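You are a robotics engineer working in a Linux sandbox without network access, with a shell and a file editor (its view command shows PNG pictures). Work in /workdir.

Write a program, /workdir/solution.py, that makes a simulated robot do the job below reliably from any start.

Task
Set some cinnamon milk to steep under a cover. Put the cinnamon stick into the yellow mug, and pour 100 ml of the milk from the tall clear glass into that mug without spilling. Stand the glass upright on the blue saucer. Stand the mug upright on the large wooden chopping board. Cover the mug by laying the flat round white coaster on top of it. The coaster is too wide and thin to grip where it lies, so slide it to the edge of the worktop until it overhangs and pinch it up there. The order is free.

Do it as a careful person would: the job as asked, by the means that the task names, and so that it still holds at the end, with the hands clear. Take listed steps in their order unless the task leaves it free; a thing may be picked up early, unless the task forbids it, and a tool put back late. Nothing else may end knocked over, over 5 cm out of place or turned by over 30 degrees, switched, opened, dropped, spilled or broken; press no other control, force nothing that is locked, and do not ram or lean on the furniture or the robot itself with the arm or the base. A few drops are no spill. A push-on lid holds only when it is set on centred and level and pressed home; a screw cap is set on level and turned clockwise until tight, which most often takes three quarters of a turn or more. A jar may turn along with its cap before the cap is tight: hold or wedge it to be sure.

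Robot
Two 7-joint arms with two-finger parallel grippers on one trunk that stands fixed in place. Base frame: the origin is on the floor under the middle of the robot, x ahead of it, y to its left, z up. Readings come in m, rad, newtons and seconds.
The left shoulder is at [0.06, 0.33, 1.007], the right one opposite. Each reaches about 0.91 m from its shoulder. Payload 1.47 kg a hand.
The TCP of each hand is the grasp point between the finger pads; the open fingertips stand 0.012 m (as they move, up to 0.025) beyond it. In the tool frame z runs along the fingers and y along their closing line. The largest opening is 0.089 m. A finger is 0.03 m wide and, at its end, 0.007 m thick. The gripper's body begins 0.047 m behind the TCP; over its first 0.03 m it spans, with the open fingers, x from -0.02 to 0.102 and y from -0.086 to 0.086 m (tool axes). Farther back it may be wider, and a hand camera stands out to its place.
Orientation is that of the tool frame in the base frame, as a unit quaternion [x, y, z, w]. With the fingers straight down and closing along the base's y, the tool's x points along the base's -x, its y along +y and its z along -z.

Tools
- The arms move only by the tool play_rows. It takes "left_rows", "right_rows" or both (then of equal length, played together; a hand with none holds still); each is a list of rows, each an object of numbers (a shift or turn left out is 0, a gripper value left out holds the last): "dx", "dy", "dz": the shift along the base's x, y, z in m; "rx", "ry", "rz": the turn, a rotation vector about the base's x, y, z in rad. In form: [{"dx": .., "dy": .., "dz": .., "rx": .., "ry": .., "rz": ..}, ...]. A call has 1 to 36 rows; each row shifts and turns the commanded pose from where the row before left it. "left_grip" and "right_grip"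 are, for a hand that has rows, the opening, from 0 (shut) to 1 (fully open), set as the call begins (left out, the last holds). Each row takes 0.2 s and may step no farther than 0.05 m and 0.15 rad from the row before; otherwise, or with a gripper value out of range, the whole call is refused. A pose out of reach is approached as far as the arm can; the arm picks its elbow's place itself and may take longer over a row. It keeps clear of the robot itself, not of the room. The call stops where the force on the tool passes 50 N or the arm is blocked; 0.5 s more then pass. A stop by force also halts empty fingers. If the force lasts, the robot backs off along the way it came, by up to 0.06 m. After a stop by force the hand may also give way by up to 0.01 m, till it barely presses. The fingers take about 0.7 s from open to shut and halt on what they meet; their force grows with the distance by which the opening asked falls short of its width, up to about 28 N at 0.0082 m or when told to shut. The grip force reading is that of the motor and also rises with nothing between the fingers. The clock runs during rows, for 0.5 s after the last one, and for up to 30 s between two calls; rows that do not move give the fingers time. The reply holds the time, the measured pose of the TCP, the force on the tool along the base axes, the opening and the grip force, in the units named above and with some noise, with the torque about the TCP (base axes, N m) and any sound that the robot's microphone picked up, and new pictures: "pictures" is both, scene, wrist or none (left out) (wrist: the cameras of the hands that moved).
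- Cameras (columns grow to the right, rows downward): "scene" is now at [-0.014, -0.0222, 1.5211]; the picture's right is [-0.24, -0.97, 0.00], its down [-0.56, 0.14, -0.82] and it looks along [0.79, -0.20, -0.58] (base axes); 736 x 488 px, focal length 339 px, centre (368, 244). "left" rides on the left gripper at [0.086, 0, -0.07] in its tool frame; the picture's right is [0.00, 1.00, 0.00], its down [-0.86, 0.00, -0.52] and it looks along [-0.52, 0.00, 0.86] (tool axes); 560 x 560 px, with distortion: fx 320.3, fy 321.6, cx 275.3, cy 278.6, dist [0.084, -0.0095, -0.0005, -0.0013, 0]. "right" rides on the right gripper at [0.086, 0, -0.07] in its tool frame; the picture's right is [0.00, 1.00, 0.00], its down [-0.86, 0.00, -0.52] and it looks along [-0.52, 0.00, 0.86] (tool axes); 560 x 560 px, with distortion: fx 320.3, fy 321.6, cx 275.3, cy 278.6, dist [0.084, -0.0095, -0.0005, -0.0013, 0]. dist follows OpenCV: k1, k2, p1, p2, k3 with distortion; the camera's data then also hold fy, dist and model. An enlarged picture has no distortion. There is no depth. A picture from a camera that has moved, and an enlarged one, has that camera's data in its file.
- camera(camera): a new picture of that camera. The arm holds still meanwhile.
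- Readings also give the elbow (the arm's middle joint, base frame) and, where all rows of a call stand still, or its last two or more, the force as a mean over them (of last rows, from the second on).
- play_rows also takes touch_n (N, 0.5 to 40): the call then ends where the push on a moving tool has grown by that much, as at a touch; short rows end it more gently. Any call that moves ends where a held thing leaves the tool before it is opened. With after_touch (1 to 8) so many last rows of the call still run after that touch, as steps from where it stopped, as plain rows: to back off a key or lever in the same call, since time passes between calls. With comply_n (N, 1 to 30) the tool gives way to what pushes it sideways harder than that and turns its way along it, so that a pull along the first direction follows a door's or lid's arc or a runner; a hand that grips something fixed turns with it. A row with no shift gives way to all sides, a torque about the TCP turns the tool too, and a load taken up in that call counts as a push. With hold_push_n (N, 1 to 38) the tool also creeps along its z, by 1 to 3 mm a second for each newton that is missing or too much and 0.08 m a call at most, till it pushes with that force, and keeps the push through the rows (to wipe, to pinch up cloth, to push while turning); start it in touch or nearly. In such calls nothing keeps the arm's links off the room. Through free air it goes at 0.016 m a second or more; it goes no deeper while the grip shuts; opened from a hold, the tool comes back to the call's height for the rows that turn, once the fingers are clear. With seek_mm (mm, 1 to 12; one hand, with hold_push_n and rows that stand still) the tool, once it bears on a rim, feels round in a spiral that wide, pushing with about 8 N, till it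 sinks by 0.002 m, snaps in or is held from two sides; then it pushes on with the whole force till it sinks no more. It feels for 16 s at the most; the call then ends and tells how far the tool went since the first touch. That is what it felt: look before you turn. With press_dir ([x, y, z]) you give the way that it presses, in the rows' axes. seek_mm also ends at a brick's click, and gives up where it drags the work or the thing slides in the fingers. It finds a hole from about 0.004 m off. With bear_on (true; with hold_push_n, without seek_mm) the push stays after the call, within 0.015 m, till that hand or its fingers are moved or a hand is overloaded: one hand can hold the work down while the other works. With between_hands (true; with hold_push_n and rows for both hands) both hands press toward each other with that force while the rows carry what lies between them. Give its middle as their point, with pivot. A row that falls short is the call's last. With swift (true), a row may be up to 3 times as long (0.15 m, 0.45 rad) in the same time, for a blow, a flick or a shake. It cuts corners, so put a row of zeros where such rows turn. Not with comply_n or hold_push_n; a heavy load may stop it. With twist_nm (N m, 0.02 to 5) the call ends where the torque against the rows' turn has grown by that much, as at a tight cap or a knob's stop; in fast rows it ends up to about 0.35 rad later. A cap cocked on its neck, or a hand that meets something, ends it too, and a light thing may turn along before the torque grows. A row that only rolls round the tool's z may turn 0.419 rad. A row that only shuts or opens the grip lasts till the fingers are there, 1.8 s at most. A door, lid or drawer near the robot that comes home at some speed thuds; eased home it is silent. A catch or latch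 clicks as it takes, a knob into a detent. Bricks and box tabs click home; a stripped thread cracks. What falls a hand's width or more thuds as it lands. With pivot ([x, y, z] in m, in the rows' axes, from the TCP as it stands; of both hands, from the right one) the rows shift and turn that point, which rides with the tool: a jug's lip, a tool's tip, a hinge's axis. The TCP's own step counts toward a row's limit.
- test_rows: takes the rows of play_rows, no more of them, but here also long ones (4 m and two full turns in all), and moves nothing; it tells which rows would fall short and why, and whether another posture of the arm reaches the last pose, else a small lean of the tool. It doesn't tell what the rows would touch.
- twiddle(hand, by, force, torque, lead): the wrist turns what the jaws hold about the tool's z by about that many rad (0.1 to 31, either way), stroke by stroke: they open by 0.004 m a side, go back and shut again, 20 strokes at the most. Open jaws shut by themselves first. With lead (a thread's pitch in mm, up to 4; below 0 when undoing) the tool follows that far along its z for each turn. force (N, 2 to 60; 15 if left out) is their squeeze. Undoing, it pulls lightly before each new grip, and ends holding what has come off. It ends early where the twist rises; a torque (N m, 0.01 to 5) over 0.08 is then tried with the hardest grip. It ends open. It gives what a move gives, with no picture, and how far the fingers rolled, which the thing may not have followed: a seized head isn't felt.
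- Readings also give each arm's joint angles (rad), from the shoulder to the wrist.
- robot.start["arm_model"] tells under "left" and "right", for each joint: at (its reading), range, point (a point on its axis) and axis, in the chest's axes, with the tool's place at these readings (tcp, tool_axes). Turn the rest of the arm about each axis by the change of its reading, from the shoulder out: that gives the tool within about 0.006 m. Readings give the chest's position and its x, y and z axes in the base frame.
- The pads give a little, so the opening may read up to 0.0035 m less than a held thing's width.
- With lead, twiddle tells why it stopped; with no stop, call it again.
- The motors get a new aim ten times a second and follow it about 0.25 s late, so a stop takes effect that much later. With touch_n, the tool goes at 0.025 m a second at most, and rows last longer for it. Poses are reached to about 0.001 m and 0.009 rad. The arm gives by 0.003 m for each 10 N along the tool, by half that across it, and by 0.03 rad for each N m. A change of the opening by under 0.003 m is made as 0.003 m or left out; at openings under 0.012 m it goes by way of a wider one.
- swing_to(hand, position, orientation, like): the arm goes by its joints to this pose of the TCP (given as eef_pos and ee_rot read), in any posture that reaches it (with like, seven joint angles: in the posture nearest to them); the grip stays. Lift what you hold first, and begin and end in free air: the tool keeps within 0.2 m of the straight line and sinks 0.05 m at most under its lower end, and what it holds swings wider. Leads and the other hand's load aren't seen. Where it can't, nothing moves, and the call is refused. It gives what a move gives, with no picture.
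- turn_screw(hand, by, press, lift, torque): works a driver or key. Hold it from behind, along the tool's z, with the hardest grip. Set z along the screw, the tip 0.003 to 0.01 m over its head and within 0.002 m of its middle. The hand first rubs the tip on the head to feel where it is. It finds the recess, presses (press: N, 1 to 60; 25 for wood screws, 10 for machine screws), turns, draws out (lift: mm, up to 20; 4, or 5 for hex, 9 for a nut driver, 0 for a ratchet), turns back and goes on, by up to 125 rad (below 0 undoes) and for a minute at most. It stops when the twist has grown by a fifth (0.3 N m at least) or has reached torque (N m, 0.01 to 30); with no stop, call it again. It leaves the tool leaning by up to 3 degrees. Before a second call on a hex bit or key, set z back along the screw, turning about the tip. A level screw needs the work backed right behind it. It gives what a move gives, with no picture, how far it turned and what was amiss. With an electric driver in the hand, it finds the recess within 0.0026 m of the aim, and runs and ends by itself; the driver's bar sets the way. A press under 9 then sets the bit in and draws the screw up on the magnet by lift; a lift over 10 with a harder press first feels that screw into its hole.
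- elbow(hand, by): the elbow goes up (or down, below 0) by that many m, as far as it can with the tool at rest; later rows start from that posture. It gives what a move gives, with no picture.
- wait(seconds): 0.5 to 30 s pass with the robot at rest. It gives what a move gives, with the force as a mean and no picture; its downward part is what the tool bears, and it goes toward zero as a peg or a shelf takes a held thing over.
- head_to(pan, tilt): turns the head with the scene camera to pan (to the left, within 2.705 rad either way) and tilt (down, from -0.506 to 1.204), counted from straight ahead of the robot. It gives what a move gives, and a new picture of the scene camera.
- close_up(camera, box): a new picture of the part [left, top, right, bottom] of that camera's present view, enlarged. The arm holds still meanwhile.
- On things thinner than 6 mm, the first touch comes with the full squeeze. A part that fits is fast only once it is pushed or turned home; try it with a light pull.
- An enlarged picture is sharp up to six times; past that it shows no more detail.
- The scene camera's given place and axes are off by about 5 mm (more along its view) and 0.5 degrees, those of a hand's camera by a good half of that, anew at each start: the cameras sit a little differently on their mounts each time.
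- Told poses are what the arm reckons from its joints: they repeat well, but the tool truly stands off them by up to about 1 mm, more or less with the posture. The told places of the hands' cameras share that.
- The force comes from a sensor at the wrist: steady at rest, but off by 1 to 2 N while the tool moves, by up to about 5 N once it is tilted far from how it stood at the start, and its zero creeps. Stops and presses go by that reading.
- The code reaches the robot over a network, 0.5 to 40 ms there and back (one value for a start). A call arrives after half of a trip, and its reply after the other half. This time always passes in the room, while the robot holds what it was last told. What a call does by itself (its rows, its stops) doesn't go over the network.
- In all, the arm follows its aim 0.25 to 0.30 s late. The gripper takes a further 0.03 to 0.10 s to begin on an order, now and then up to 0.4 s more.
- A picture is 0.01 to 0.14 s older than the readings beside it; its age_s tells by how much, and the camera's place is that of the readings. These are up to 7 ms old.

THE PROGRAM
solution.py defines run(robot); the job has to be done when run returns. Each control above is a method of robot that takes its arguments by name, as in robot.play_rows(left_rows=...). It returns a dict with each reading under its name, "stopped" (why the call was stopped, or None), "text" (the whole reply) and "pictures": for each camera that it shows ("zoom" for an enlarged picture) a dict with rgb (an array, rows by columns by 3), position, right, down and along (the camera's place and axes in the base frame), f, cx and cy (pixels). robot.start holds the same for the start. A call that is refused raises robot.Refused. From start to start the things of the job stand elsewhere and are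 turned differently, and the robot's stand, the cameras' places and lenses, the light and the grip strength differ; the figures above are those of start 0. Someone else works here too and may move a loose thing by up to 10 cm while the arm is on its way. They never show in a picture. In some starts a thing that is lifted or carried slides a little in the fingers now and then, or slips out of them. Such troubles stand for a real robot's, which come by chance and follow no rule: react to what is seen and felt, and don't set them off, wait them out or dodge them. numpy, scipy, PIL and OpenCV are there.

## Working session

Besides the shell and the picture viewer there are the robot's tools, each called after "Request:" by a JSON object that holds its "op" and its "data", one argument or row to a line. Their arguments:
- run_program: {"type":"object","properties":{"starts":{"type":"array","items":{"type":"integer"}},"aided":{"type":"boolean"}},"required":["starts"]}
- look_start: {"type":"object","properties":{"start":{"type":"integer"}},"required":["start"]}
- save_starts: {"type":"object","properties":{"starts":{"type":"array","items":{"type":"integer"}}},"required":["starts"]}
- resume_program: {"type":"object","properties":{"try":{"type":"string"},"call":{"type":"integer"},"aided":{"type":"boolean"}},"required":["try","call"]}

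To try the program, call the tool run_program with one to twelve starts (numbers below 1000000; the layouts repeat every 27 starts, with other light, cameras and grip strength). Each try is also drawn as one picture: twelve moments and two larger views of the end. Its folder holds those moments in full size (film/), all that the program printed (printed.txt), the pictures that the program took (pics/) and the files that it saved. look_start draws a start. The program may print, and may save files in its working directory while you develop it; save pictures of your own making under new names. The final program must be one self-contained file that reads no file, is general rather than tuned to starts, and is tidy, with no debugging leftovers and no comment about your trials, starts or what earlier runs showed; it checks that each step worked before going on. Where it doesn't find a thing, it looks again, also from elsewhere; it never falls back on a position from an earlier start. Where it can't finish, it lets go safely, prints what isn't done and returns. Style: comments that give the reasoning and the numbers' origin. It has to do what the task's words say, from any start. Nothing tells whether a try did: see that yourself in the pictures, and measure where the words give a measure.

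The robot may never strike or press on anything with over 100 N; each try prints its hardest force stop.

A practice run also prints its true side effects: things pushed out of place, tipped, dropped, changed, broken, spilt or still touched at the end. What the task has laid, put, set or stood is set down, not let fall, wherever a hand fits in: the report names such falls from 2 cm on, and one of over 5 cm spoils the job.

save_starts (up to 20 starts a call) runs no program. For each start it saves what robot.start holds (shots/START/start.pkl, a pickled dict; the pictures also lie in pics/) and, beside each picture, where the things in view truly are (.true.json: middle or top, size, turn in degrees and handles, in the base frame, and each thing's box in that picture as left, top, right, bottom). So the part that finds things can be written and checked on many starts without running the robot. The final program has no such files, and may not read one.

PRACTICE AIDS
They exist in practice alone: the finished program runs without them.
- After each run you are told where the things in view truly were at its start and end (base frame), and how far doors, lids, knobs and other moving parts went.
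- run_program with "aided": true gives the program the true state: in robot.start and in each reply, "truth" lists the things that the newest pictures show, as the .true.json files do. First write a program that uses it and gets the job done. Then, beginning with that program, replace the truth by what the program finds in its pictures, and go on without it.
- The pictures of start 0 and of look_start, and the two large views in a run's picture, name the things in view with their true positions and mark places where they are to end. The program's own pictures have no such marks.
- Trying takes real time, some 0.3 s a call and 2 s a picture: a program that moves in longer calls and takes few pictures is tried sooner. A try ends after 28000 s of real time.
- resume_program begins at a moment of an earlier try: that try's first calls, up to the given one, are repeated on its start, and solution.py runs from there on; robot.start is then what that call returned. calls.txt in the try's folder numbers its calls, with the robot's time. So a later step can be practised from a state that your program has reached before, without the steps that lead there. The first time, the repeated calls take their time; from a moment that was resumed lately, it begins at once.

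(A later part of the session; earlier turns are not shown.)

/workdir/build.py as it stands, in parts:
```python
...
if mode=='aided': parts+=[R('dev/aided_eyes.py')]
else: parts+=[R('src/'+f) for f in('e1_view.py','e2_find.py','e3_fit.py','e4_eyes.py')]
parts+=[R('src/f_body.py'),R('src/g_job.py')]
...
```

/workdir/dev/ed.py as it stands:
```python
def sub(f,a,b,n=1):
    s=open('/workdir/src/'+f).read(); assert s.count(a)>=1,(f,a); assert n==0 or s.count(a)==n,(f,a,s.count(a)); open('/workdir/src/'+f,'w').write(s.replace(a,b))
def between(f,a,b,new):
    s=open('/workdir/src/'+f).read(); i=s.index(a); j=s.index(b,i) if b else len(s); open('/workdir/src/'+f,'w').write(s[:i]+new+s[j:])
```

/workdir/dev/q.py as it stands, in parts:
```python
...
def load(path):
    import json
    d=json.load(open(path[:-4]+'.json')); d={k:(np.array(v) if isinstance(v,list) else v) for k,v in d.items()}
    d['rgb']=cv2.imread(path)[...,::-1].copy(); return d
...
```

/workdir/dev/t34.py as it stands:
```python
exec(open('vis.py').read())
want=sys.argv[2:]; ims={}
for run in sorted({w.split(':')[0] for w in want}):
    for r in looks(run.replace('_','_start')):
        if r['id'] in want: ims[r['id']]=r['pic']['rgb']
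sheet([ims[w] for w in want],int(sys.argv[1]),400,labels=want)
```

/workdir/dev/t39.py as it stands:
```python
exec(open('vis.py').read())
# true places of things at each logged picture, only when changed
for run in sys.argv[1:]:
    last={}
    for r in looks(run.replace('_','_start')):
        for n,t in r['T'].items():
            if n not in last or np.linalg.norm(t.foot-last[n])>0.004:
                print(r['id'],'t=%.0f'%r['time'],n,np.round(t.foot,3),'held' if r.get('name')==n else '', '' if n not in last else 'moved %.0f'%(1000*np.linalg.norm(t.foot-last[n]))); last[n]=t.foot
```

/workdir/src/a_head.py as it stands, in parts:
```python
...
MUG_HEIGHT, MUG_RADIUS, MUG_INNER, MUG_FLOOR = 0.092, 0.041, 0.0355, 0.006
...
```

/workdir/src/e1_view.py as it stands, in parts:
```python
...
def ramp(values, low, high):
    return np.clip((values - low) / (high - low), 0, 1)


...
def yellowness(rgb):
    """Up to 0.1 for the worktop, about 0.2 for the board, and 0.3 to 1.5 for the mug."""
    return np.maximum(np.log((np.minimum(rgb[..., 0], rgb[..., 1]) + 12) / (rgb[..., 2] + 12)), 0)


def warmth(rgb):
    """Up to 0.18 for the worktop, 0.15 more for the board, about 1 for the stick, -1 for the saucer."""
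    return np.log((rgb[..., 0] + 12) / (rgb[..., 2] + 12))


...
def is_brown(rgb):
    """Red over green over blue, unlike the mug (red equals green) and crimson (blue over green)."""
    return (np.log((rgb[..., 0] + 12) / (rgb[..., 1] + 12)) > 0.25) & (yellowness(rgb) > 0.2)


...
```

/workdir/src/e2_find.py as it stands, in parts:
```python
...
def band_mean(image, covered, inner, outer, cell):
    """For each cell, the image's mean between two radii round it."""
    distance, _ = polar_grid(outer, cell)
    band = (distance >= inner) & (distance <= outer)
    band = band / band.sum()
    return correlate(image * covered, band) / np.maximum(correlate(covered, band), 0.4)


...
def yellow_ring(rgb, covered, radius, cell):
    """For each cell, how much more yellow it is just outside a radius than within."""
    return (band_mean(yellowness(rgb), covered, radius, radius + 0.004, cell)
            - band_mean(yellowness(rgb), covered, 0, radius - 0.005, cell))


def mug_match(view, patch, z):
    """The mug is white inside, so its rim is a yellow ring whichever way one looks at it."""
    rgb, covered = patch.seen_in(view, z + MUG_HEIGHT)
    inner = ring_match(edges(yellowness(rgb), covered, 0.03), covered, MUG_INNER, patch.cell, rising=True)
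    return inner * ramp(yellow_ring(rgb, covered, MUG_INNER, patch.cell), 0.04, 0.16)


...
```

```bash
cd /workdir/dev; cat > t70.py <<'E'
import pickle,numpy as np,collections
o=pickle.load(open('/tmp/n1.pkl','rb'))+pickle.load(open('/tmp/n2.pkl','rb'))
g=collections.defaultdict(list)
for r in o:
    st=r[3]
    kind='knee' if 'pour/' in st else 'moved' if 'moved' in st else 'find-mug' if ('find' in st and 'mug_to_board' in st) else 'other'
    g[(r[1],r[2],kind)].append(r)
for k,v in sorted(g.items(),key=str):
    a=np.array([x[4:] for x in v],float)
    print(k,len(v))
    for i in range(3):
        vis=a[:,0]>0.95
        print('   v',i,'true(all)',np.percentile(a[:,1+3*i],[0,2,10,50]).round(2),'true(vis %d)'%vis.sum(),np.percentile(a[vis,1+3*i],[0,2,10,50]).round(2) if vis.any() else None,'false',np.percentile(a[:,2+3*i],[50,90,99,100]).round(2))
for r in sorted(o,key=lambda r:-r[12])[:14]: print(r[0],r[1:4],np.round(r[4:],2))
E
python t70.py
```

```text
(False, 'coaster', 'moved') 55
   v 0 true(all) [0.68 0.69 0.73 0.86] true(vis 55) [0.68 0.69 0.73 0.86] false [0.38 0.42 0.51 0.51]
   v 1 true(all) [0.68 0.69 0.73 0.86] true(vis 55) [0.68 0.69 0.73 0.86] false [0.23 0.32 0.37 0.39]
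   v 2 true(all) [0.68 0.69 0.73 0.86] true(vis 55) [0.68 0.69 0.73 0.86] false [0.13 0.2  0.28 0.29]
(False, 'glass', 'knee') 66
   v 0 true(all) [0.26 0.32 0.38 0.65] true(vis 0) None false [0.32 0.43 0.49 0.51]
   v 1 true(all) [0.09 0.21 0.38 0.65] true(vis 0) None false [0.04 0.14 0.21 0.21]
   v 2 true(all) [0.   0.1  0.35 0.65] true(vis 0) None false [-0.    0.08  0.15  0.16]
(False, 'glass', 'moved') 124
   v 0 true(all) [0.   0.   0.   0.44] true(vis 69) [0.32 0.33 0.39 0.51] false [0.32 0.41 0.49 0.52]
   v 1 true(all) [0.   0.   0.   0.44] true(vis 69) [0.26 0.32 0.39 0.51] false [0.12 0.29 0.35 0.42]
   v 2 true(all) [0.   0.   0.   0.42] true(vis 69) [0.22 0.32 0.38 0.51] false [0.07 0.23 0.34 0.42]
(False, 'stick', 'moved') 57
   v 0 true(all) [0.13 0.66 0.83 0.89] true(vis 45) [0.65 0.8  0.84 0.89] false [0.37 0.44 0.49 0.5 ]
   v 1 true(all) [0.   0.66 0.83 0.89] true(vis 45) [0.65 0.8  0.84 0.89] false [0.11 0.17 0.34 0.41]
   v 2 true(all) [0.   0.66 0.83 0.89] true(vis 45) [0.65 0.8  0.84 0.89] false [0.06 0.11 0.32 0.37]
(False, None, 'find-mug') 122
   v 0 true(all) [0.58 0.66 0.77 0.87] true(vis 120) [0.58 0.66 0.77 0.87] false [0.31 0.41 0.45 0.47]
   v 1 true(all) [0.58 0.66 0.77 0.87] true(vis 120) [0.58 0.66 0.77 0.87] false [0.12 0.27 0.34 0.39]
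   v 2 true(all) [0.58 0.66 0.77 0.87] true(vis 120) [0.58 0.66 0.77 0.87] false [0.05 0.16 0.28 0.29]
(False, None, 'other') 917
   v 0 true(all) [0.   0.   0.   0.71] true(vis 432) [ 0.   -0.    0.01  0.86] false [0.29 0.41 0.5  0.55]
   v 1 true(all) [0.   0.   0.   0.71] true(vis 432) [0.   0.   0.01 0.86] false [0.08 0.31 0.45 0.52]
   v 2 true(all) [0.  0.  0.  0.7] true(vis 432) [ 0.   -0.    0.01  0.86] false [0.02 0.27 0.45 0.52]
(True, 'glass', 'knee') 1
   v 0 true(all) [0.02 0.02 0.02 0.02] true(vis 1) [0.02 0.02 0.02 0.02] false [0.36 0.36 0.36 0.36]
   v 1 true(all) [-0. -0. -0. -0.] true(vis 1) [-0. -0. -0. -0.] false [0.2 0.2 0.2 0.2]
   v 2 true(all) [-0. -0. -0. -0.] true(vis 1) [-0. -0. -0. -0.] false [0.12 0.12 0.12 0.12]
(True, 'glass', 'moved') 18
   v 0 true(all) [0.   0.   0.   0.29] true(vis 11) [0.   0.05 0.25 0.73] false [0.21 0.29 0.34 0.35]
   v 1 true(all) [0.   0.   0.   0.09] true(vis 11) [0.   0.   0.   0.73] false [0.   0.23 0.28 0.29]
   v 2 true(all) [0.   0.   0.   0.03] true(vis 11) [0.   0.   0.   0.73] false [0.   0.15 0.2  0.21]
(True, 'stick', 'moved') 1
   v 0 true(all) [0.92 0.92 0.92 0.92] true(vis 1) [0.92 0.92 0.92 0.92] false [0.4 0.4 0.4 0.4]
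   v 1 true(all) [0.92 0.92 0.92 0.92] true(vis 1) [0.92 0.92 0.92 0.92] false [0.23 0.23 0.23 0.23]
   v 2 true(all) [0.92 0.92 0.92 0.92] true(vis 1) [0.92 0.92 0.92 0.92] false [0.15 0.15 0.15 0.15]
(True, None, 'other') 103
   v 0 true(all) [0.  0.  0.  0.8] true(vis 52) [0.43 0.51 0.81 0.87] false [0.28 0.48 0.51 0.51]
   v 1 true(all) [0.  0.  0.  0.8] true(vis 52) [0.43 0.51 0.81 0.87] false [0.1  0.45 0.51 0.51]
   v 2 true(all) [0.  0.  0.  0.8] true(vis 52) [0.43 0.51 0.81 0.87] false [0.04 0.43 0.51 0.51]
037_139:40 [False, None, 'pour_milk/pick_vessel/reach/look_round/hand_views'] [1.   0.75 0.52 0.07 0.75 0.52 0.07 0.75 0.52 0.07]
037_138:114 [True, None, 'survey'] [1.   0.85 0.51 0.07 0.85 0.51 0.07 0.85 0.51 0.07]
037_138:52 [True, None, 'survey'] [1.   0.86 0.51 0.07 0.86 0.51 0.07 0.86 0.51 0.07]
037_138:145 [True, None, 'survey'] [1.   0.86 0.5  0.07 0.86 0.5  0.07 0.86 0.5  0.07]
037_138:83 [True, None, 'survey'] [1.   0.85 0.5  0.07 0.85 0.5  0.07 0.85 0.5  0.07]
037_138:176 [True, None, 'survey'] [1.   0.86 0.5  0.07 0.86 0.5  0.07 0.86 0.5  0.07]
037_138:269 [True, None, 'survey'] [1.   0.85 0.5  0.07 0.85 0.5  0.07 0.85 0.5  0.07]
037_138:207 [True, None, 'survey'] [1.   0.86 0.5  0.07 0.86 0.5  0.07 0.86 0.5  0.07]
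037_138:238 [True, None, 'survey'] [1.   0.86 0.5  0.07 0.86 0.5  0.07 0.86 0.5  0.07]
034_111:54 [True, None, 'survey'] [1.   0.43 0.48 0.09 0.43 0.48 0.09 0.43 0.48 0.09]
033_4:38 [False, None, 'pour_milk/pick_vessel/reach/look_round/hand_views'] [1.   0.74 0.48 0.07 0.74 0.48 0.07 0.74 0.48 0.07]
037_135:11 [False, None, 'look_out/look_round/hand_views'] [1.   0.89 0.48 0.07 0.89 0.48 0.07 0.89 0.48 0.07]
034_108:11 [False, None, 'look_out/look_round/hand_views'] [1.   0.92 0.48 0.07 0.92 0.48 0.07 0.92 0.47 0.07]
037_132:37 [False, None, 'stick_to_mug/reach/look_round/hand_views'] [0.35 0.49 0.47 0.08 0.49 0.47 0.08 0.49 0.47 0.08]
```

```bash
cd /workdir/dev; export OMP_NUM_THREADS=1; cat t65.py; cat > e.py <<'E'
from ed import *
sub('e2_find.py','''    return inner * ramp(yellow_ring(rgb, covered, MUG_INNER, patch.cell), 0.04, 0.16)
''','''    # Any edge of the board is half such a ring, but wood is paler and redder than the rim all round.
    yellow = (yellowness(rgb) > 0.3) & (np.abs(redness(rgb)) < 0.25)
    return (inner * ramp(yellow_ring(rgb, covered, MUG_INNER, patch.cell), 0.04, 0.16)
            * ramp(band_mean(yellow, covered, MUG_INNER, MUG_INNER + 0.004, patch.cell), 0.3, 0.6))
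''')
sub('e1_view.py','''def warmth(rgb):''','''def redness(rgb):
    """Red over green: within 0.25 of zero for the mug, more for the stick."""
    return np.log((rgb[..., 0] + 12) / (rgb[..., 1] + 12))


def warmth(rgb):''')
sub('e1_view.py','''    return (np.log((rgb[..., 0] + 12) / (rgb[..., 1] + 12)) > 0.25) & (yellowness(rgb) > 0.2)''','''    return (redness(rgb) > 0.25) & (yellowness(rgb) > 0.2)''')
E
PYTHONPATH=. python e.py; python t65.py 034_111:54 037_139:40 2>&1 | tail -5
```

```text
exec(open('t40.py').read().split("if __name__")[0])
ims=[];lab=[]
for a in sys.argv[2:]:
    run,k=a.split(':'); r=list(looks(run.replace('_','_start')))[int(k)-1]
    e=eyes_for(r); e.scene.milk=160; view,near=e.hand_views(r['cam'])
    if r.get('name'): e.hide_held(view,near,r['cam'],r['name'],Grip(*r['grip']))
    im=np.ascontiguousarray((view.rgb*(0.6+0.4*view.clear[...,None])).astype(np.uint8))
    for foot,col in ((r['T'].get('mug',Thing(np.zeros(3),0)).foot,(255,0,0)),(e.sight_near(view,'mug',FINDERS['mug']._replace(least=-1)).thing.foot,(0,0,255))):
        for p in view.project(foot+circle(MUG_INNER,MUG_HEIGHT,40)): cv2.circle(im,tuple(int(x) for x in p),1,col,-1)
    ims.append(im); lab.append(a)
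sheet(ims,int(sys.argv[1]),400,labels=lab)
Traceback (most recent call last):
  File "/workdir/dev/t65.py", line 11, in <module>
    sheet(ims,int(sys.argv[1]),400,labels=lab)
              ~~~^^^^^^^^^^^^^
ValueError: invalid literal for int() with base 10: '034_111:54'
```

```bash
cd /workdir/dev; export OMP_NUM_THREADS=1; python t34.py 2 034_111:54 037_139:40 2>&1 | tail -5
```

```text
(no output)
```

View /workdir/v/a.png

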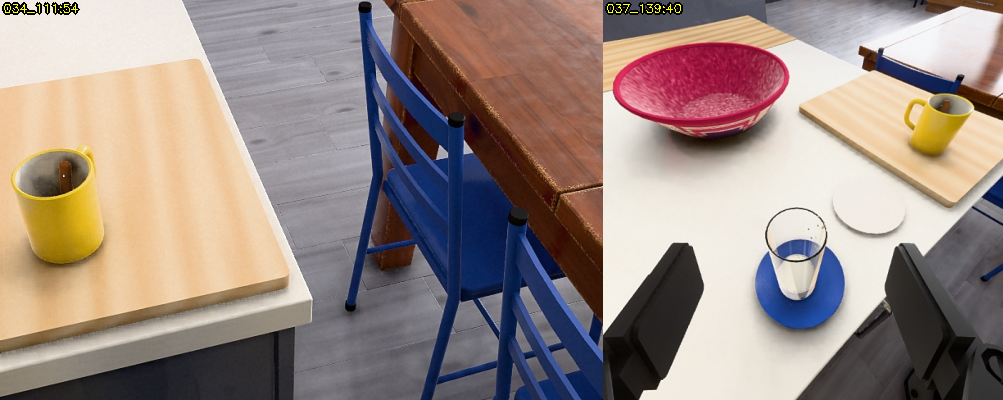

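```bash
cd /workdir; cat runs/037_start137/printed.txt; grep -v "^  sight\|^PIC\|^shift" runs/037_start137/trace.txt | cut -c1-220 | head -90
```

```text
Trouble: the glass has slid in the fingers.
Trouble: the glass keeps meeting something.
Trouble: the left arm was stopped: stopped in row 4 (left hand): the held thing left the tool; the commanded pose is now the measured one.
Trouble: the glass has slipped out of the fingers.
Done: 104 ml of milk steep under the coaster.
edge 0.0 0.457 0.5301
middle 0.31
begin left 0.083 [-0.8444 -0.6573  0.723   2.2834  0.9866  0.538  -0.6981] 1
begin right 0.0585 [ 0.0615  0.6155  1.0029  1.3091 -0.9101  0.5752  0.4929] 1
begin right 0.0845 [ 0.4276 -0.2724  0.2316  2.0501 -0.8822  0.869   1.3145] 1
STEP mug_to_board 40.9
begin right 2.6038 [ 0.6982  0.2745  0.0851  1.5965 -1.4065  0.6719  1.617 ] 1
grip mug 0.0775 22.6
  seat mug 1.0 [-0.0003  0.0002  0.001 ] -0.1014
  seat mug 1.0 [-0.  0.  0.] 0.001
convey mug False 73.2 [1.2, 0.2, -3.0] 27.5
  seat mug 1.0 [-0.003  -0.0002 -0.0055] -2.0849
stood mug [-0.     -0.0002  0.0002] [1.2, 0.2, -0.3]
STEP stick_to_mug 85.2
begin left 1.3197 [ 0.1534 -0.0479 -0.3571  1.687   0.6485  1.4846 -1.5762] 1
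stick touch [0.0005 0.0004 0.0002] [-0.4, 0.3, 1.5]
grip stick 0.0116 27.4
stick in False [ 0.0001 -0.0002 -0.0003] [-0.1, -0.4, 0.4]
STEP pour_milk 129.6
begin left 2.843 [-0.7382 -0.1073  0.1603  2.0363  1.4568  0.7469 -1.7293] 1
gauge 144.9332 0.7785
grip glass 0.0575 24.8
  seat glass 0.675 [ 0.0039  0.0003 -0.0007] 0.0
  seat glass 0.6914 [-0.0002 -0.0001 -0.    ] 0.0
convey glass True 157.1 [-0.1, -0.6, -0.1] 2.5
  seat glass 1.0 [ 0.0032 -0.0003 -0.0451] 2.1803
TROUBLE Trouble('the glass has slid in the fingers') 158.7 
  seat glass 1.0 [ 0.  0. -0.] 0.0
convey glass True 161.1 [0.1, -1.2, 1.0] 0.6
  seat glass 1.0 [ 0.0016  0.0001 -0.018 ] 0.0
convey glass True 164.1 [0.1, 0.1, 0.4] 27.6
  seat glass 1.0 [-0.     -0.      0.0002] 0.0
convey glass True 167.0 [0.2, -0.8, -1.1] 28.5
  seat glass 1.0 [-0. -0.  0.] 0.0
convey glass True 169.9 [0.0, -0.4, -1.4] 28.0
  seat glass 1.0 [-0.      0.      0.0001] 0.0
convey glass True 172.8 [0.0, -0.9, -0.9] 27.4
  seat glass 1.0 [ 0. -0. -0.] 0.0
convey glass True 175.7 [-0.2, -0.1, -0.9] 27.5
  seat glass 1.0 [0. 0. 0.] 0.0
convey glass True 178.6 [-0.7, -0.2, -0.7] 27.6
  seat glass 0.9875 [-0.     -0.      0.0002] 0.0
TROUBLE Trouble('the glass keeps meeting something') 
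TROUBLE Trouble('the left arm was stopped: stopped in row 4 (left hand): the held thing left the tool; the commanded pose is now the measured one') 
TROUBLE Trouble('the glass has slipped out of the fingers') 
middle 0.31
begin left 0.1 [-0.3367  0.2147  0.7517  1.6015  0.721   0.7671 -1.1593] 1
begin right 0.0593 [ 0.0482  0.5426  1.087   1.4469 -0.911   0.5358  0.5309] 1
STEP pour_milk 218.6
begin left 2.9276 [-1.9061  0.9385  1.6898  1.7626  0.2011  0.886  -1.2957] 2
gauge 145.7889 0.75
grip glass 0.0585 27.5
  seat glass 0.6868 [ 0.0013 -0.0002 -0.0002] 0.0
  seat glass 0.7059 [-0.  0.  0.] 0.0
convey glass False 252.6 [-0.6, 0.7, -2.6] 27.7
  seat glass 0.6489 [0. 0. 0.] 0.0
convey glass False 275.5 [-0.7, 1.2, -2.4] 27.6
  seat glass 0.6375 [ 0.      0.     -0.0001] 0.0
  seat glass 0.575 [-0.0001 -0.0001  0.    ] 0.0
tilt 77.7474 78.0083
tilt 79.2474 79.1977 keep 44.9332 slant -28.0
  seat glass 0.5875 [-0.0002 -0.0001  0.    ] 0.0
  seat glass 0.7 [ 0.0003 -0.0005 -0.0001] 0.0
convey glass False 316.2 [-0.2, 1.2, -1.2] 24.0
  seat glass 0.674 [ 0.0016 -0.0004 -0.0003] 0.0
convey glass False 323.6 [-0.8, 0.9, -1.5] 23.7
  seat glass 0.7069 [-0.  0. -0.] 0.0
stood glass [-0.0001 -0.0008  0.0013] [-0.4, 1.1, 1.0]
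gauge 40.7224 0.7195
STEP slide_coaster 336.1
begin left 1.3288 [-0.0473 -0.1729  0.3575  1.6576  0.0604  1.646  -0.0544] 2
  edge 0.4754 0.1522
press [-0.0002 -0.0005 -0.0005] [-0.1, 0.0, 0.7]
drawn None [ 0.002  -0.0005 -0.0008] [2.9, 0.2, 5.5]
begin right 0.0653 [-0.367  -0.9374  0.7837  2.3156  1.2657  0.8362 -0.846 ] 1
STEP cover_mug 367.3
begin right 1.1222 [ 1.4561  0.0313 -0.1068  2.0511 -1.6775  1.3765  0.5221] 1
grip coaster 0.0071 27.9
laid True [0.0001 0.0004 0.    ] [1.5, 0.3, 1.0]
middle 0.31
begin left 0.0998 [-0.3367  0.2147  0.7517  1.6015  0.721   0.7671 -1.1593] 1
begin right 0.059 [ 0.061   0.5539  1.0871  1.4335 -0.9206  0.5434  0.5318] 1
begin right 0.0153 [ 0.3728  0.7085  0.9841  1.1614 -0.9472  0.6336  0.4625] 1
begin left 0.0676 [-1.5634 -0.6893  1.0958  2.0482  1.2436  0.6737 -0.8109] 1
begin left 0.0782 [-0.3102 -1.0341  0.423   2.5615  0.8575  0.7131 -0.6211] 2
begin right 0.0739 [-0.4111  0.5481  1.2777  1.5484 -1.0174  0.5566  0.6061] 1
begin left 0.0642 [-1.7967 -0.8825  0.8253  2.2752  1.2602  0.7945 -0.841 ] 1
begin left 0.097 [-0.8538  0.2909  0.0977  1.4303  0.8477  0.8496 -1.1872] 1
begin right 0.0612 [-0.2537 -0.9731  0.46    2.5267  0.8863  0.6801 -0.6385] 1
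END 489.6 cpu 64.5929 {'board': [0.717, -0.1309, 0.91], 'saucer': [0.6406, 0.3694, 0.91], 'mug': [0.6159, -0.0813, 0.928], 'glass': [0.6424, 0.3688, 0.915], 'coaster': [0.6152, -0.08, 1.02]}
```

```bash
cd /workdir; cat runs/037_start125/printed.txt; grep -v "^  sight\|^PIC\|^shift" runs/037_start125/trace.txt | cut -c1-220 | head -70; grep -n "stick_to_mug" runs/037_start125/moves.txt | cut -c1-330 | head -30
```

```text
Trouble: the stick met something on its way into the mug.
Trouble: the jaws shut to 0.000 m, which is not the stick.
Done: 102 ml of milk steep under the coaster.
edge 45.0 0.4622 0.3721
middle -0.09
begin left 0.0979 [-0.5012 -1.0208  0.1946  2.6375  0.4135  0.5776 -0.3036] 1
begin right 0.0458 [ 0.5064  0.5924  0.7017  1.2104 -0.6606  0.53    0.354 ] 1
begin right 0.0205 [ 0.2277  0.4852  0.3243  1.2806 -0.2922  0.4448  0.1696] 1
begin right 0.0972 [ 0.2338  0.4282  0.9085  1.4402  0.4163  0.7105 -0.9742] 1
begin left 0.1059 [-0.5667 -0.7939 -0.3915  2.4031  0.5691  0.9258 -1.1456] 1
begin left 0.0577 [-0.3751 -0.6835 -0.0682  2.3539  0.8991  1.1409 -1.3837] 1
STEP mug_to_board 54.4
begin left 4.1933 [-1.6157 -0.6037  1.7877  1.703  -0.8039  1.3207  1.7598] 1
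grip mug 0.0783 22.0
  seat mug 1.0 [ 0.0004 -0.     -0.001 ] -0.914
  seat mug 1.0 [-0. -0.  0.] -0.0204
convey mug False 89.8 [0.3, 0.7, -2.8] 22.0
  seat mug 1.0 [-0.0017 -0.0001 -0.0018] -1.2554
stood mug [ 0.0003 -0.0004 -0.    ] [0.8, 0.8, -2.2]
STEP stick_to_mug 101.3
begin left 1.4116 [-1.8675 -0.8193  1.2298  1.5346  0.1211  2.0758  1.7809] 1
stick touch [0.0001 0.0007 0.0003] [-0.9, 0.5, 0.7]
grip stick 0.0115 24.0
stick in True [0.0004 0.0002 0.0595] [0.0, 0.2, 0.9]
TROUBLE Trouble('the stick met something on its way into the mug') 129.9 
middle -0.09
begin right 0.0464 [-0.0239  0.5809  0.6999  1.227  -0.654   0.5229  0.3545] 1
begin right 0.091 [-0.4273  0.6891  1.6588  1.7395 -0.2025  0.6208 -0.6045] 1
begin right 0.0661 [-0.9282  0.5873  1.7324  1.8329  0.0031  0.6009 -0.7353] 1
STEP stick_to_mug 185.5
begin left 1.3509 [-0.6366 -0.329   0.1076  2.0073  0.6693  1.2123 -1.2762] 1
stick touch [ 0.0002 -0.0003 -0.0003] [0.7, -0.1, 0.9]
grip stick 0.0 19.3
TROUBLE Trouble('the jaws shut to 0.000 m, which is not the stick') 204.7 
middle -0.09
begin right 0.0463 [-0.0239  0.5809  0.6999  1.227  -0.654   0.5229  0.3545] 1
begin right 0.0912 [-0.4206  0.6927  1.6566  1.7358 -0.2094  0.622  -0.6003] 1
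begin right 0.0665 [-0.9277  0.5877  1.7321  1.8326  0.0023  0.601  -0.7347] 1
begin right 0.0859 [-0.0266  0.8709  1.538   1.4345 -0.501   0.7302 -0.4583] 1
begin left 0.1064 [-0.5667 -0.7939 -0.3915  2.4031  0.5691  0.9258 -1.1456] 1
begin left 0.0579 [-0.3751 -0.6835 -0.0682  2.3539  0.8991  1.1409 -1.3837] 1
STEP stick_to_mug 261.0
begin left 1.6758 [-0.0422 -0.0451  0.1218  1.527  -0.2124  2.1028 -0.4766] 1
stick touch [-0.     -0.0005 -0.0005] [-0.5, -0.2, 1.2]
grip stick 0.0115 23.9
stick in False [-0.0003 -0.0002  0.0001] [1.2, 0.3, -0.3]
begin left 0.0532 [-0.0434  0.147   0.1153  1.6118  0.8945  0.8453 -1.2477] 1
STEP pour_milk 301.1
begin left 3.0777 [-1.1512 -0.2135 -0.0064  2.1276  1.3093  1.2247 -1.8232] 1
gauge 154.6196 0.7125
grip glass 0.0592 23.9
  seat glass 0.625 [ 0.0034  0.0003 -0.0001] 0.0
  seat glass 0.6332 [-0. -0.  0.] 0.0
convey glass False 350.9 [1.8, 0.5, -4.2] 24.0
  seat glass 0.5588 [0. 0. 0.] 0.0
  seat glass 0.5875 [-0.0001 -0.0001 -0.0002] 0.0
tilt 76.5005 76.1732
tilt 78.0005 77.8992 keep 54.6196 slant -45.0
  seat glass 0.6565 [ 0.0053 -0.0002 -0.0002] 2.604
  seat glass 0.725 [0.     0.0001 0.0004] 0.0
convey glass False 397.1 [1.9, 0.6, -3.1] 23.6
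  seat glass 0.6856 [ 0.      0.     -0.0001] 0.0
convey glass False 404.5 [2.3, -0.1, -3.5] 23.6
  seat glass 0.6 [-0. -0. -0.] 0.0
stood glass [ 0.0003 -0.0004  0.0019] [1.7, 0.4, -3.0]
gauge 64.3506 0.6695
STEP pour_milk 416.2
begin left 3.759 [-1.0986 -0.2433  0.0095  2.0359  0.8995  2.0504 -2.129 ] 1
gauge 65.4584 0.6088
grip glass 0.0575 21.2
  seat glass 0.7574 [0.0018 0.     0.0012] 0.0
  seat glass 0.7408 [0. 0. 0.] 0.0
convey glass False 461.2 [1.8, 0.1, -2.8] 20.8
39:61 103.6 play_rows left stick_to_mug/reach/begin/grip [0.6825, 0.0521, 1.16] [-1.536, -0.539, 1.864, 1.681, -0.846, 0.545, 1.532] [0.3, 0.9, -0.3] 0.0357 0.2 None
40:62 105.3 swing_to left advance/stick_to_mug/reach/begin [0.5837, 0.3759, 1.1787] [-1.702, -0.707, 1.525, 1.611, -0.33, 1.299, 1.634] [-0.9, 0.6, 0.3] 0.0357 0.1 None
41:63 106.9 swing_to left advance/stick_to_mug/reach/begin [0.3945, 0.3951, 1.1603] [-1.862, -0.82, 1.227, 1.536, 0.119, 2.07, 1.782] [-0.7, 0.6, 0.5] 0.0357 0.0 None
42:65 110.3 play_rows left advance/stick_to_mug/reach/move [0.5913, 0.3862, 0.9982] [-2.63, -1.124, 1.782, 0.789, 0.536, 2.138, 2.072] [-0.9, 0.6, 0.4] 0.0357 0.0 None
43:67 111.8 play_rows left work/advance/stick_to_mug/move [0.5743, 0.3994, 0.9469] [-2.449, -1.159, 1.735, 1.141, 0.534, 1.934, 2.012] [-0.8, 0.3, 0.1] 0.0357 0.0 None
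44:68 114.2 play_rows left work/advance/stick_to_mug/feel [0.5749, 0.3998, 0.9389] [-2.443, -1.157, 1.747, 1.162, 0.538, 1.911, 2.018] [-0.9, 0.5, 0.7] 0.0359 0.1 stopped in row 9 (left hand): the force on the tool changed by as much as was asked; the commanded pose now lies on the row's line, as far along as the tool got
45:69 115.1 play_rows left work/advance/stick_to_mug/move [0.575, 0.3997, 0.94] [-2.443, -1.155, 1.747, 1.161, 0.536, 1.913, 2.018] [-0.8, 0.3, 0.4] 0.0357 0.1 None
46:70 117.0 play_rows left advance/stick_to_mug/close_on/grip [0.575, 0.3997, 0.94] [-2.443, -1.155, 1.747, 1.161, 0.536, 1.913, 2.018] [-0.8, 0.3, 0.5] 0.0115 24.0 None
47:71 120.4 play_rows left work/advance/stick_to_mug/move [0.3943, 0.4032, 1.1605] [-1.909, -0.859, 1.213, 1.531, 0.141, 2.073, 1.733] [-0.9, 0.4, 0.2] 0.0115 23.9 None
48:72 125.8 play_rows left work/advance/stick_to_mug/move [0.7957, 0.0536, 1.1416] [-2.082, -1.122, 1.497, 1.124, 1.62, 1.047, 2.588] [0.4, 0.2, -0.3] 0.0115 24.1 None
49:74 126.9 play_rows left work/advance/stick_to_mug/move [0.8003, 0.0531, 1.1422] [-2.112, -1.127, 1.503, 1.082, 1.611, 1.056, 2.606] [0.6, 0.5, 0.0] 0.0115 23.6 None
50:75 129.9 play_rows left work/advance/stick_to_mug/feel [0.7999, 0.0532, 1.0913] [-2.039, -1.171, 1.55, 1.22, 1.669, 0.969, 2.513] [0.0, 0.2, 0.9] 0.0115 23.6 stopped in row 13 (left hand): the force on the tool changed by as much as was asked; the commanded pose now lies on the row's line, as far along as the tool got
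65:102 189.5 swing_to right stick_to_mug/reach/begin/park [0.6008, -0.2145, 1.0252] [-0.627, 0.138, 0.843, 1.824, 0.005, 1.018, -0.368] [-0.4, 0.3, 0.1] 0.0888 0.0 None
66:103 191.3 swing_to right stick_to_mug/reach/begin/park [0.4535, -0.4807, 1.1764] [-0.37, -0.3, 0.002, 1.801, 0.005, 1.449, 0.0] [-0.5, 0.0, 0.1] 0.0888 0.0 None
67:104 192.8 play_rows left stick_to_mug/reach/begin/grip [-0.0907, 0.7236, 1.1763] [-1.876, -0.3, -0.045, 1.799, -0.019, 1.45, 0.019] [-0.9, 0.0, 0.5] 0.0357 0.0 None
68:105 194.9 swing_to left advance/stick_to_mug/reach/begin [0.5103, 0.4413, 1.1602] [-0.613, -0.323, 0.093, 2.0, 0.656, 1.211, -1.265] [0.7, -0.1, 0.4] 0.0357 0.1 None
69:107 197.7 play_rows left advance/stick_to_mug/reach/move [0.5034, 0.4467, 0.9977] [-0.539, -0.271, 0.07, 2.389, 0.838, 0.838, -1.569] [0.6, 0.3, 0.5] 0.0357 0.1 None
70:109 199.4 play_rows left work/advance/stick_to_mug/move [0.5224, 0.4338, 0.9468] [-0.487, -0.148, 0.096, 2.412, 0.949, 0.698, -1.663] [0.5, -0.1, 0.1] 0.0357 0.0 None
71:110 201.8 play_rows left work/advance/stick_to_mug/feel [0.5225, 0.434, 0.9383] [-0.482, -0.133, 0.098, 2.419, 0.958, 0.677, -1.677] [0.7, -0.1, 0.9] 0.0357 0.0 stopped in row 10 (left hand): the force on the tool changed by as much as was asked; the commanded pose now lies on the row's line, as far along as the tool got
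72:111 202.7 play_rows left work/advance/stick_to_mug/move [0.5223, 0.4343, 0.9392] [-0.482, -0.136, 0.098, 2.419, 0.955, 0.679, -1.674] [0.6, 0.0, 0.1] 0.0357 0.0 None
73:112 204.7 play_rows left advance/stick_to_mug/close_on/grip [0.5224, 0.4343, 0.9393] [-0.482, -0.136, 0.098, 2.419, 0.955, 0.679, -1.674] [0.7, -0.1, 0.2] 0.0 19.3 None
92:146 263.8 play_rows left stick_to_mug/reach/begin/grip [0.4505, 0.35, 1.1797] [-0.356, -0.684, -0.08, 2.354, 0.892, 1.133, -1.382] [1.3, 0.5, -0.1] 0.0359 0.1 None
93:147 265.8 swing_to left advance/stick_to_mug/reach/begin [0.399, 0.3548, 1.1599] [-0.058, -0.049, 0.136, 1.531, -0.209, 2.098, -0.475] [-0.6, 0.1, 0.5] 0.0359 0.0 None
94:149 269.0 play_rows left advance/stick_to_mug/reach/move [0.5753, 0.3443, 0.9988] [-0.01, 0.574, 0.129, 1.154, -0.255, 1.881, -0.394] [-0.6, 0.4, 0.3] 0.0359 0.1 None
95:151 270.4 play_rows left work/advance/stick_to_mug/move [0.5592, 0.3529, 0.9461] [-0.042, 0.494, 0.131, 1.426, -0.25, 1.676, -0.377] [-0.6, 0.4, 0.5] 0.0359 0.1 None
96:152 272.9 play_rows left work/advance/stick_to_mug/feel [0.5593, 0.3526, 0.9382] [-0.042, 0.501, 0.129, 1.438, -0.246, 1.66, -0.367] [-0.5, -0.2, 1.2] 0.0359 0.0 stopped in row 10 (left hand): the force on the tool changed by as much as was asked; the commanded pose now lies on the row's line, as far along as the tool got
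97:153 273.9 play_rows left work/advance/stick_to_mug/move [0.5592, 0.3527, 0.94] [-0.042, 0.497, 0.129, 1.436, -0.248, 1.663, -0.368] [-0.5, 0.3, 0.3] 0.0359 0.1 None
98:154 276.0 play_rows left advance/stick_to_mug/close_on/grip [0.5592, 0.3527, 0.94] [-0.042, 0.497, 0.129, 1.436, -0.248, 1.663, -0.368] [-0.6, 0.4, 0.3] 0.0115 23.9 None
99:155 279.1 play_rows left work/advance/stick_to_mug/move [0.3994, 0.362, 1.1595] [-0.058, -0.042, 0.124, 1.525, -0.22, 2.101, -0.494] [-0.7, 0.0, 0.0] 0.0115 23.7 None
100:156 284.3 play_rows left work/advance/stick_to_mug/move [0.8013, 0.0583, 1.1417] [0.154, 0.688, 0.18, 0.944, 0.489, 0.824, -0.834] [1.1, 0.5, -0.4] 0.0115 24.3 None
```

```bash
cd /workdir; awk '$2>150 && $2<200' runs/037_start137/moves.txt | sed 's/; the commanded.*//' | cut -c1-300; cd dev; python t39.py 037_137 | head -40
```

```text
77 150.8 play_rows left advance/pour_milk/pick_vessel/move [0.6893, 0.5403, 0.979] [-0.616, 0.318, 0.183, 1.951, 1.902, 0.623, -2.293] [0.2, -0.2, 0.7] 0.0887 0.1 None
78 152.8 play_rows left pour_milk/pick_vessel/close_on/grip [0.6897, 0.5389, 0.9805] [-0.614, 0.316, 0.183, 1.951, 1.906, 0.623, -2.293] [0.5, -2.0, 3.2] 0.0575 24.8 None
80 154.2 play_rows left advance/pour_milk/pick_vessel/move [0.6892, 0.5396, 0.9993] [-0.611, 0.283, 0.182, 1.946, 1.857, 0.609, -2.225] [0.0, -0.4, -3.2] 0.0575 24.4 None
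82 157.1 play_rows left advance/pour_milk/convey/feel [0.69, 0.5392, 1.0278] [-0.604, 0.241, 0.178, 1.934, 1.796, 0.599, -2.142] [-0.1, -0.6, -0.1] 0.0595 2.5 stopped in row 8 (left hand): the force on the tool changed by as much as was asked
83 158.7 wait left do/work/advance/pour_milk [0.6893, 0.5387, 1.0281] [-0.607, 0.241, 0.176, 1.934, 1.784, 0.611, -2.133] [-0.2, -0.9, 3.3] 0.0595 27.7 None
86 161.1 play_rows left clear_hands/put_down/convey/feel [0.6922, 0.5376, 1.0466] [-0.593, 0.222, 0.173, 1.908, 1.693, 0.585, -2.025] [0.1, -1.2, 1.0] 0.0612 0.6 stopped in row 6 (left hand): the force on the tool changed by as much as was asked
87 162.6 wait left do/work/clear_hands/put_down [0.6923, 0.5379, 1.0468] [-0.592, 0.222, 0.173, 1.906, 1.682, 0.583, -2.012] [-0.1, -0.8, 3.2] 0.0609 27.6 None
89 164.1 play_rows left clear_hands/put_down/convey/feel [0.6921, 0.5392, 1.0467] [-0.59, 0.222, 0.169, 1.904, 1.676, 0.581, -2.007] [0.1, 0.1, 0.4] 0.0609 27.6 stopped in row 3 (left hand): the force on the tool changed by as much as was asked
90 165.6 wait left do/work/clear_hands/put_down [0.6921, 0.5388, 1.0468] [-0.59, 0.222, 0.169, 1.906, 1.677, 0.579, -2.011] [-0.3, 0.8, 0.7] 0.0609 27.7 None
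92 167.0 play_rows left clear_hands/put_down/convey/feel [0.6929, 0.5372, 1.0467] [-0.588, 0.222, 0.169, 1.906, 1.677, 0.583, -2.007] [0.2, -0.8, -1.1] 0.0609 28.5 stopped in row 2 (left hand): the force on the tool changed by as much as was asked
93 168.5 wait left do/work/clear_hands/put_down [0.6926, 0.5377, 1.0467] [-0.59, 0.222, 0.169, 1.906, 1.679, 0.585, -2.007] [0.2, -1.7, 0.1] 0.0609 27.9 None
95 169.9 play_rows left clear_hands/put_down/convey/feel [0.6921, 0.539, 1.0464] [-0.588, 0.222, 0.168, 1.904, 1.677, 0.585, -2.007] [0.0, -0.4, -1.4] 0.0609 28.0 stopped in row 2 (left hand): the force on the tool changed by as much as was asked
96 171.4 wait left do/work/clear_hands/put_down [0.6922, 0.5387, 1.0464] [-0.588, 0.222, 0.168, 1.904, 1.676, 0.581, -2.007] [-0.5, 0.1, 0.1] 0.0609 26.9 None
98 172.8 play_rows left clear_hands/put_down/convey/feel [0.6925, 0.5385, 1.0464] [-0.586, 0.223, 0.168, 1.904, 1.676, 0.583, -2.005] [0.0, -0.9, -0.9] 0.0609 27.4 stopped in row 2 (left hand): the force on the tool changed by as much as was asked
99 174.3 wait left do/work/clear_hands/put_down [0.6928, 0.5382, 1.0466] [-0.586, 0.222, 0.166, 1.902, 1.663, 0.581, -1.995] [0.2, -0.9, 0.0] 0.0609 28.6 None
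101 175.7 play_rows left clear_hands/put_down/convey/feel [0.6928, 0.5386, 1.0467] [-0.583, 0.222, 0.164, 1.901, 1.66, 0.578, -1.991] [-0.2, -0.1, -0.9] 0.0609 27.5 stopped in row 2 (left hand): the force on the tool changed by as much as was asked
102 177.2 wait left do/work/clear_hands/put_down [0.6928, 0.5385, 1.0467] [-0.583, 0.222, 0.166, 1.902, 1.66, 0.578, -1.993] [-0.3, 0.2, 0.1] 0.0609 27.9 None
104 178.6 play_rows left clear_hands/put_down/convey/feel [0.6928, 0.5378, 1.0467] [-0.581, 0.222, 0.164, 1.902, 1.656, 0.578, -1.988] [-0.7, -0.2, -0.7] 0.0609 27.6 stopped in row 2 (left hand): the force on the tool changed by as much as was asked
105 180.1 wait left do/work/clear_hands/put_down [0.6927, 0.5379, 1.0467] [-0.583, 0.222, 0.164, 1.902, 1.658, 0.578, -1.99] [-0.4, -0.3, -1.4] 0.0609 27.6 None
107 181.8 play_rows left do/work/clear_hands/move [0.6925, 0.5385, 1.0776] [-0.576, 0.185, 0.155, 1.88, 1.574, 0.579, -1.883] [-0.1, -0.6, 0.5] 0.0479 0.2 stopped in row 4 (left hand): the held thing left the tool
108 183.2 play_rows left do/work/clear_hands/move [0.692, 0.539, 1.1081] [-0.571, 0.154, 0.147, 1.852, 1.491, 0.586, -1.775] [0.1, -0.5, 0.5] 0.0479 0.0 None
109 184.7 play_rows left do/work/clear_hands/grip [0.6921, 0.5389, 1.1078] [-0.571, 0.154, 0.147, 1.852, 1.491, 0.586, -1.777] [0.0, -0.6, 0.5] 0.0479 0.0 None
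110 186.5 play_rows left do/work/clear_hands/move [0.6923, 0.5382, 1.1602] [-0.56, 0.115, 0.131, 1.785, 1.346, 0.611, -1.595] [-0.2, -0.4, 0.5] 0.0479 0.0 None
111 188.3 swing_to left do/work/survey/park [0.5226, 0.6434, 1.1771] [-0.717, -0.093, -0.063, 1.794, 0.653, 1.021, -0.784] [0.2, -0.8, 0.8] 0.0479 0.1 None
112 190.8 swing_to left do/work/survey/park [0.2331, 0.7149, 1.1751] [-1.072, -0.3, -0.059, 1.803, -0.023, 1.447, 0.019] [0.0, -0.1, 0.0] 0.0479 0.1 None
037_137:1 t=12 stick [0.746 0.281 0.91 ]  
037_137:1 t=12 mug [0.762 0.15  0.91 ]  
037_137:1 t=12 glass [0.697 0.536 0.91 ]  
037_137:1 t=12 saucer [0.641 0.365 0.91 ]  
037_137:1 t=12 board [ 0.715 -0.135  0.91 ]  
037_137:1 t=12 coaster [0.602 0.123 0.91 ]  
037_137:16 t=60 mug [0.761 0.151 0.93 ] held moved 20
037_137:17 t=73 mug [ 0.614 -0.081  0.939] held moved 274
037_137:19 t=83 mug [ 0.616 -0.083  0.928]  moved 11
037_137:22 t=118 stick [ 0.627 -0.084  1.099] held moved 428
037_137:23 t=128 stick [ 0.631 -0.084  0.968]  moved 131
037_137:28 t=154 glass [0.697 0.538 0.929] held moved 19
037_137:29 t=159 glass [0.695 0.537 0.91 ] held moved 19
037_137:31 t=163 glass [0.701 0.536 0.91 ] held moved 6
037_137:53 t=248 glass [0.704 0.536 0.93 ] held moved 20
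037_137:54 t=254 glass [0.696 0.471 0.955] held moved 70
037_137:55 t=276 glass [0.637 0.008 0.956] held moved 467
037_137:57 t=281 glass [0.638 0.    0.973] held moved 19
037_137:59 t=298 stick [ 0.617 -0.08   0.961]  moved 16
037_137:60 t=304 glass [0.642 0.011 0.955] held moved 21
037_137:61 t=318 glass [0.642 0.254 0.944] held moved 243
037_137:62 t=324 glass [0.642 0.371 0.945] held moved 117
037_137:64 t=333 glass [0.643 0.37  0.916]  moved 29
037_137:68 t=367 coaster [0.503 0.123 0.91 ]  moved 99
037_137:71 t=394 coaster [ 0.563 -0.075  1.094] held moved 278
037_137:72 t=413 coaster [ 0.614 -0.08   1.02 ]  moved 90
```

```bash
cd /workdir; grep -n -A12 "t=125.8" runs/037_start125/trace.txt | cut -c1-200; cd dev; python t39.py 037_125 | head -24; grep -h "^stick in" ../runs/03*_start*/trace.txt | awk '{print $3,$4,$5,$6,$7}' | sort | uniq -c | sort -k2 | grep True
```

```text
109:PIC 25 left advance/stick_to_mug/moved/look_at/hand_views t=125.8
110-  sight mug 0.8601 0.0029 [0.8074 0.05   0.    ] 0.928
111-stick in True [0.0004 0.0002 0.0595] [0.0, 0.2, 0.9]
112-TROUBLE Trouble('the stick met something on its way into the mug') 129.9 
113-PIC 26 scene survey/survey/head_views t=160.7
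114-PIC 27 zoom survey/survey t=160.7
115-PIC 28 scene survey/survey/head_views t=162.0
116-PIC 29 zoom survey/survey t=162.0
117-PIC 30 scene survey/survey/head_views t=163.5
118-PIC 31 zoom survey/survey t=163.5
119-PIC 32 scene survey/survey/head_views t=164.8
120-PIC 33 zoom survey/survey t=164.8
121-middle -0.09
037_125:1 t=12 stick [0.55  0.416 0.91 ]  
037_125:1 t=12 mug [0.751 0.326 0.91 ]  
037_125:1 t=12 glass [0.521 0.665 0.91 ]  
037_125:1 t=12 saucer [0.39  0.377 0.91 ]  
037_125:1 t=12 board [0.919 0.092 0.91 ]  
037_125:1 t=12 coaster [0.596 0.21  0.91 ]  
037_125:19 t=76 mug [0.751 0.326 0.929] held moved 19
037_125:20 t=90 mug [0.807 0.051 0.943] held moved 280
037_125:22 t=99 mug [0.808 0.052 0.928]  moved 15
037_125:25 t=126 stick [0.824 0.045 1.104] held moved 500
037_125:26 t=161 stick [0.547 0.419 0.91 ]  moved 504
037_125:40 t=217 stick [0.538 0.366 0.91 ]  moved 54
037_125:57 t=284 stick [0.814 0.044 1.107] held moved 468
037_125:60 t=296 stick [0.817 0.041 0.968]  moved 139
037_125:66 t=323 glass [0.52  0.665 0.929] held moved 19
037_125:67 t=351 glass [0.832 0.146 0.955] held moved 606
037_125:69 t=357 glass [0.823 0.136 0.973] held moved 22
037_125:72 t=379 glass [0.827 0.148 0.956] held moved 21
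037_125:73 t=399 glass [0.491 0.324 0.945] held moved 379
037_125:74 t=404 glass [0.387 0.376 0.944] held moved 116
037_125:76 t=414 glass [0.388 0.376 0.916]  moved 28
037_125:82 t=438 glass [0.389 0.375 0.937] held moved 21
037_125:83 t=461 glass [0.83  0.146 0.955] held moved 497
037_125:85 t=468 glass [0.825 0.138 0.979] held moved 26
      1 True [0.0004 0.0002 0.0595] [0.0,
```

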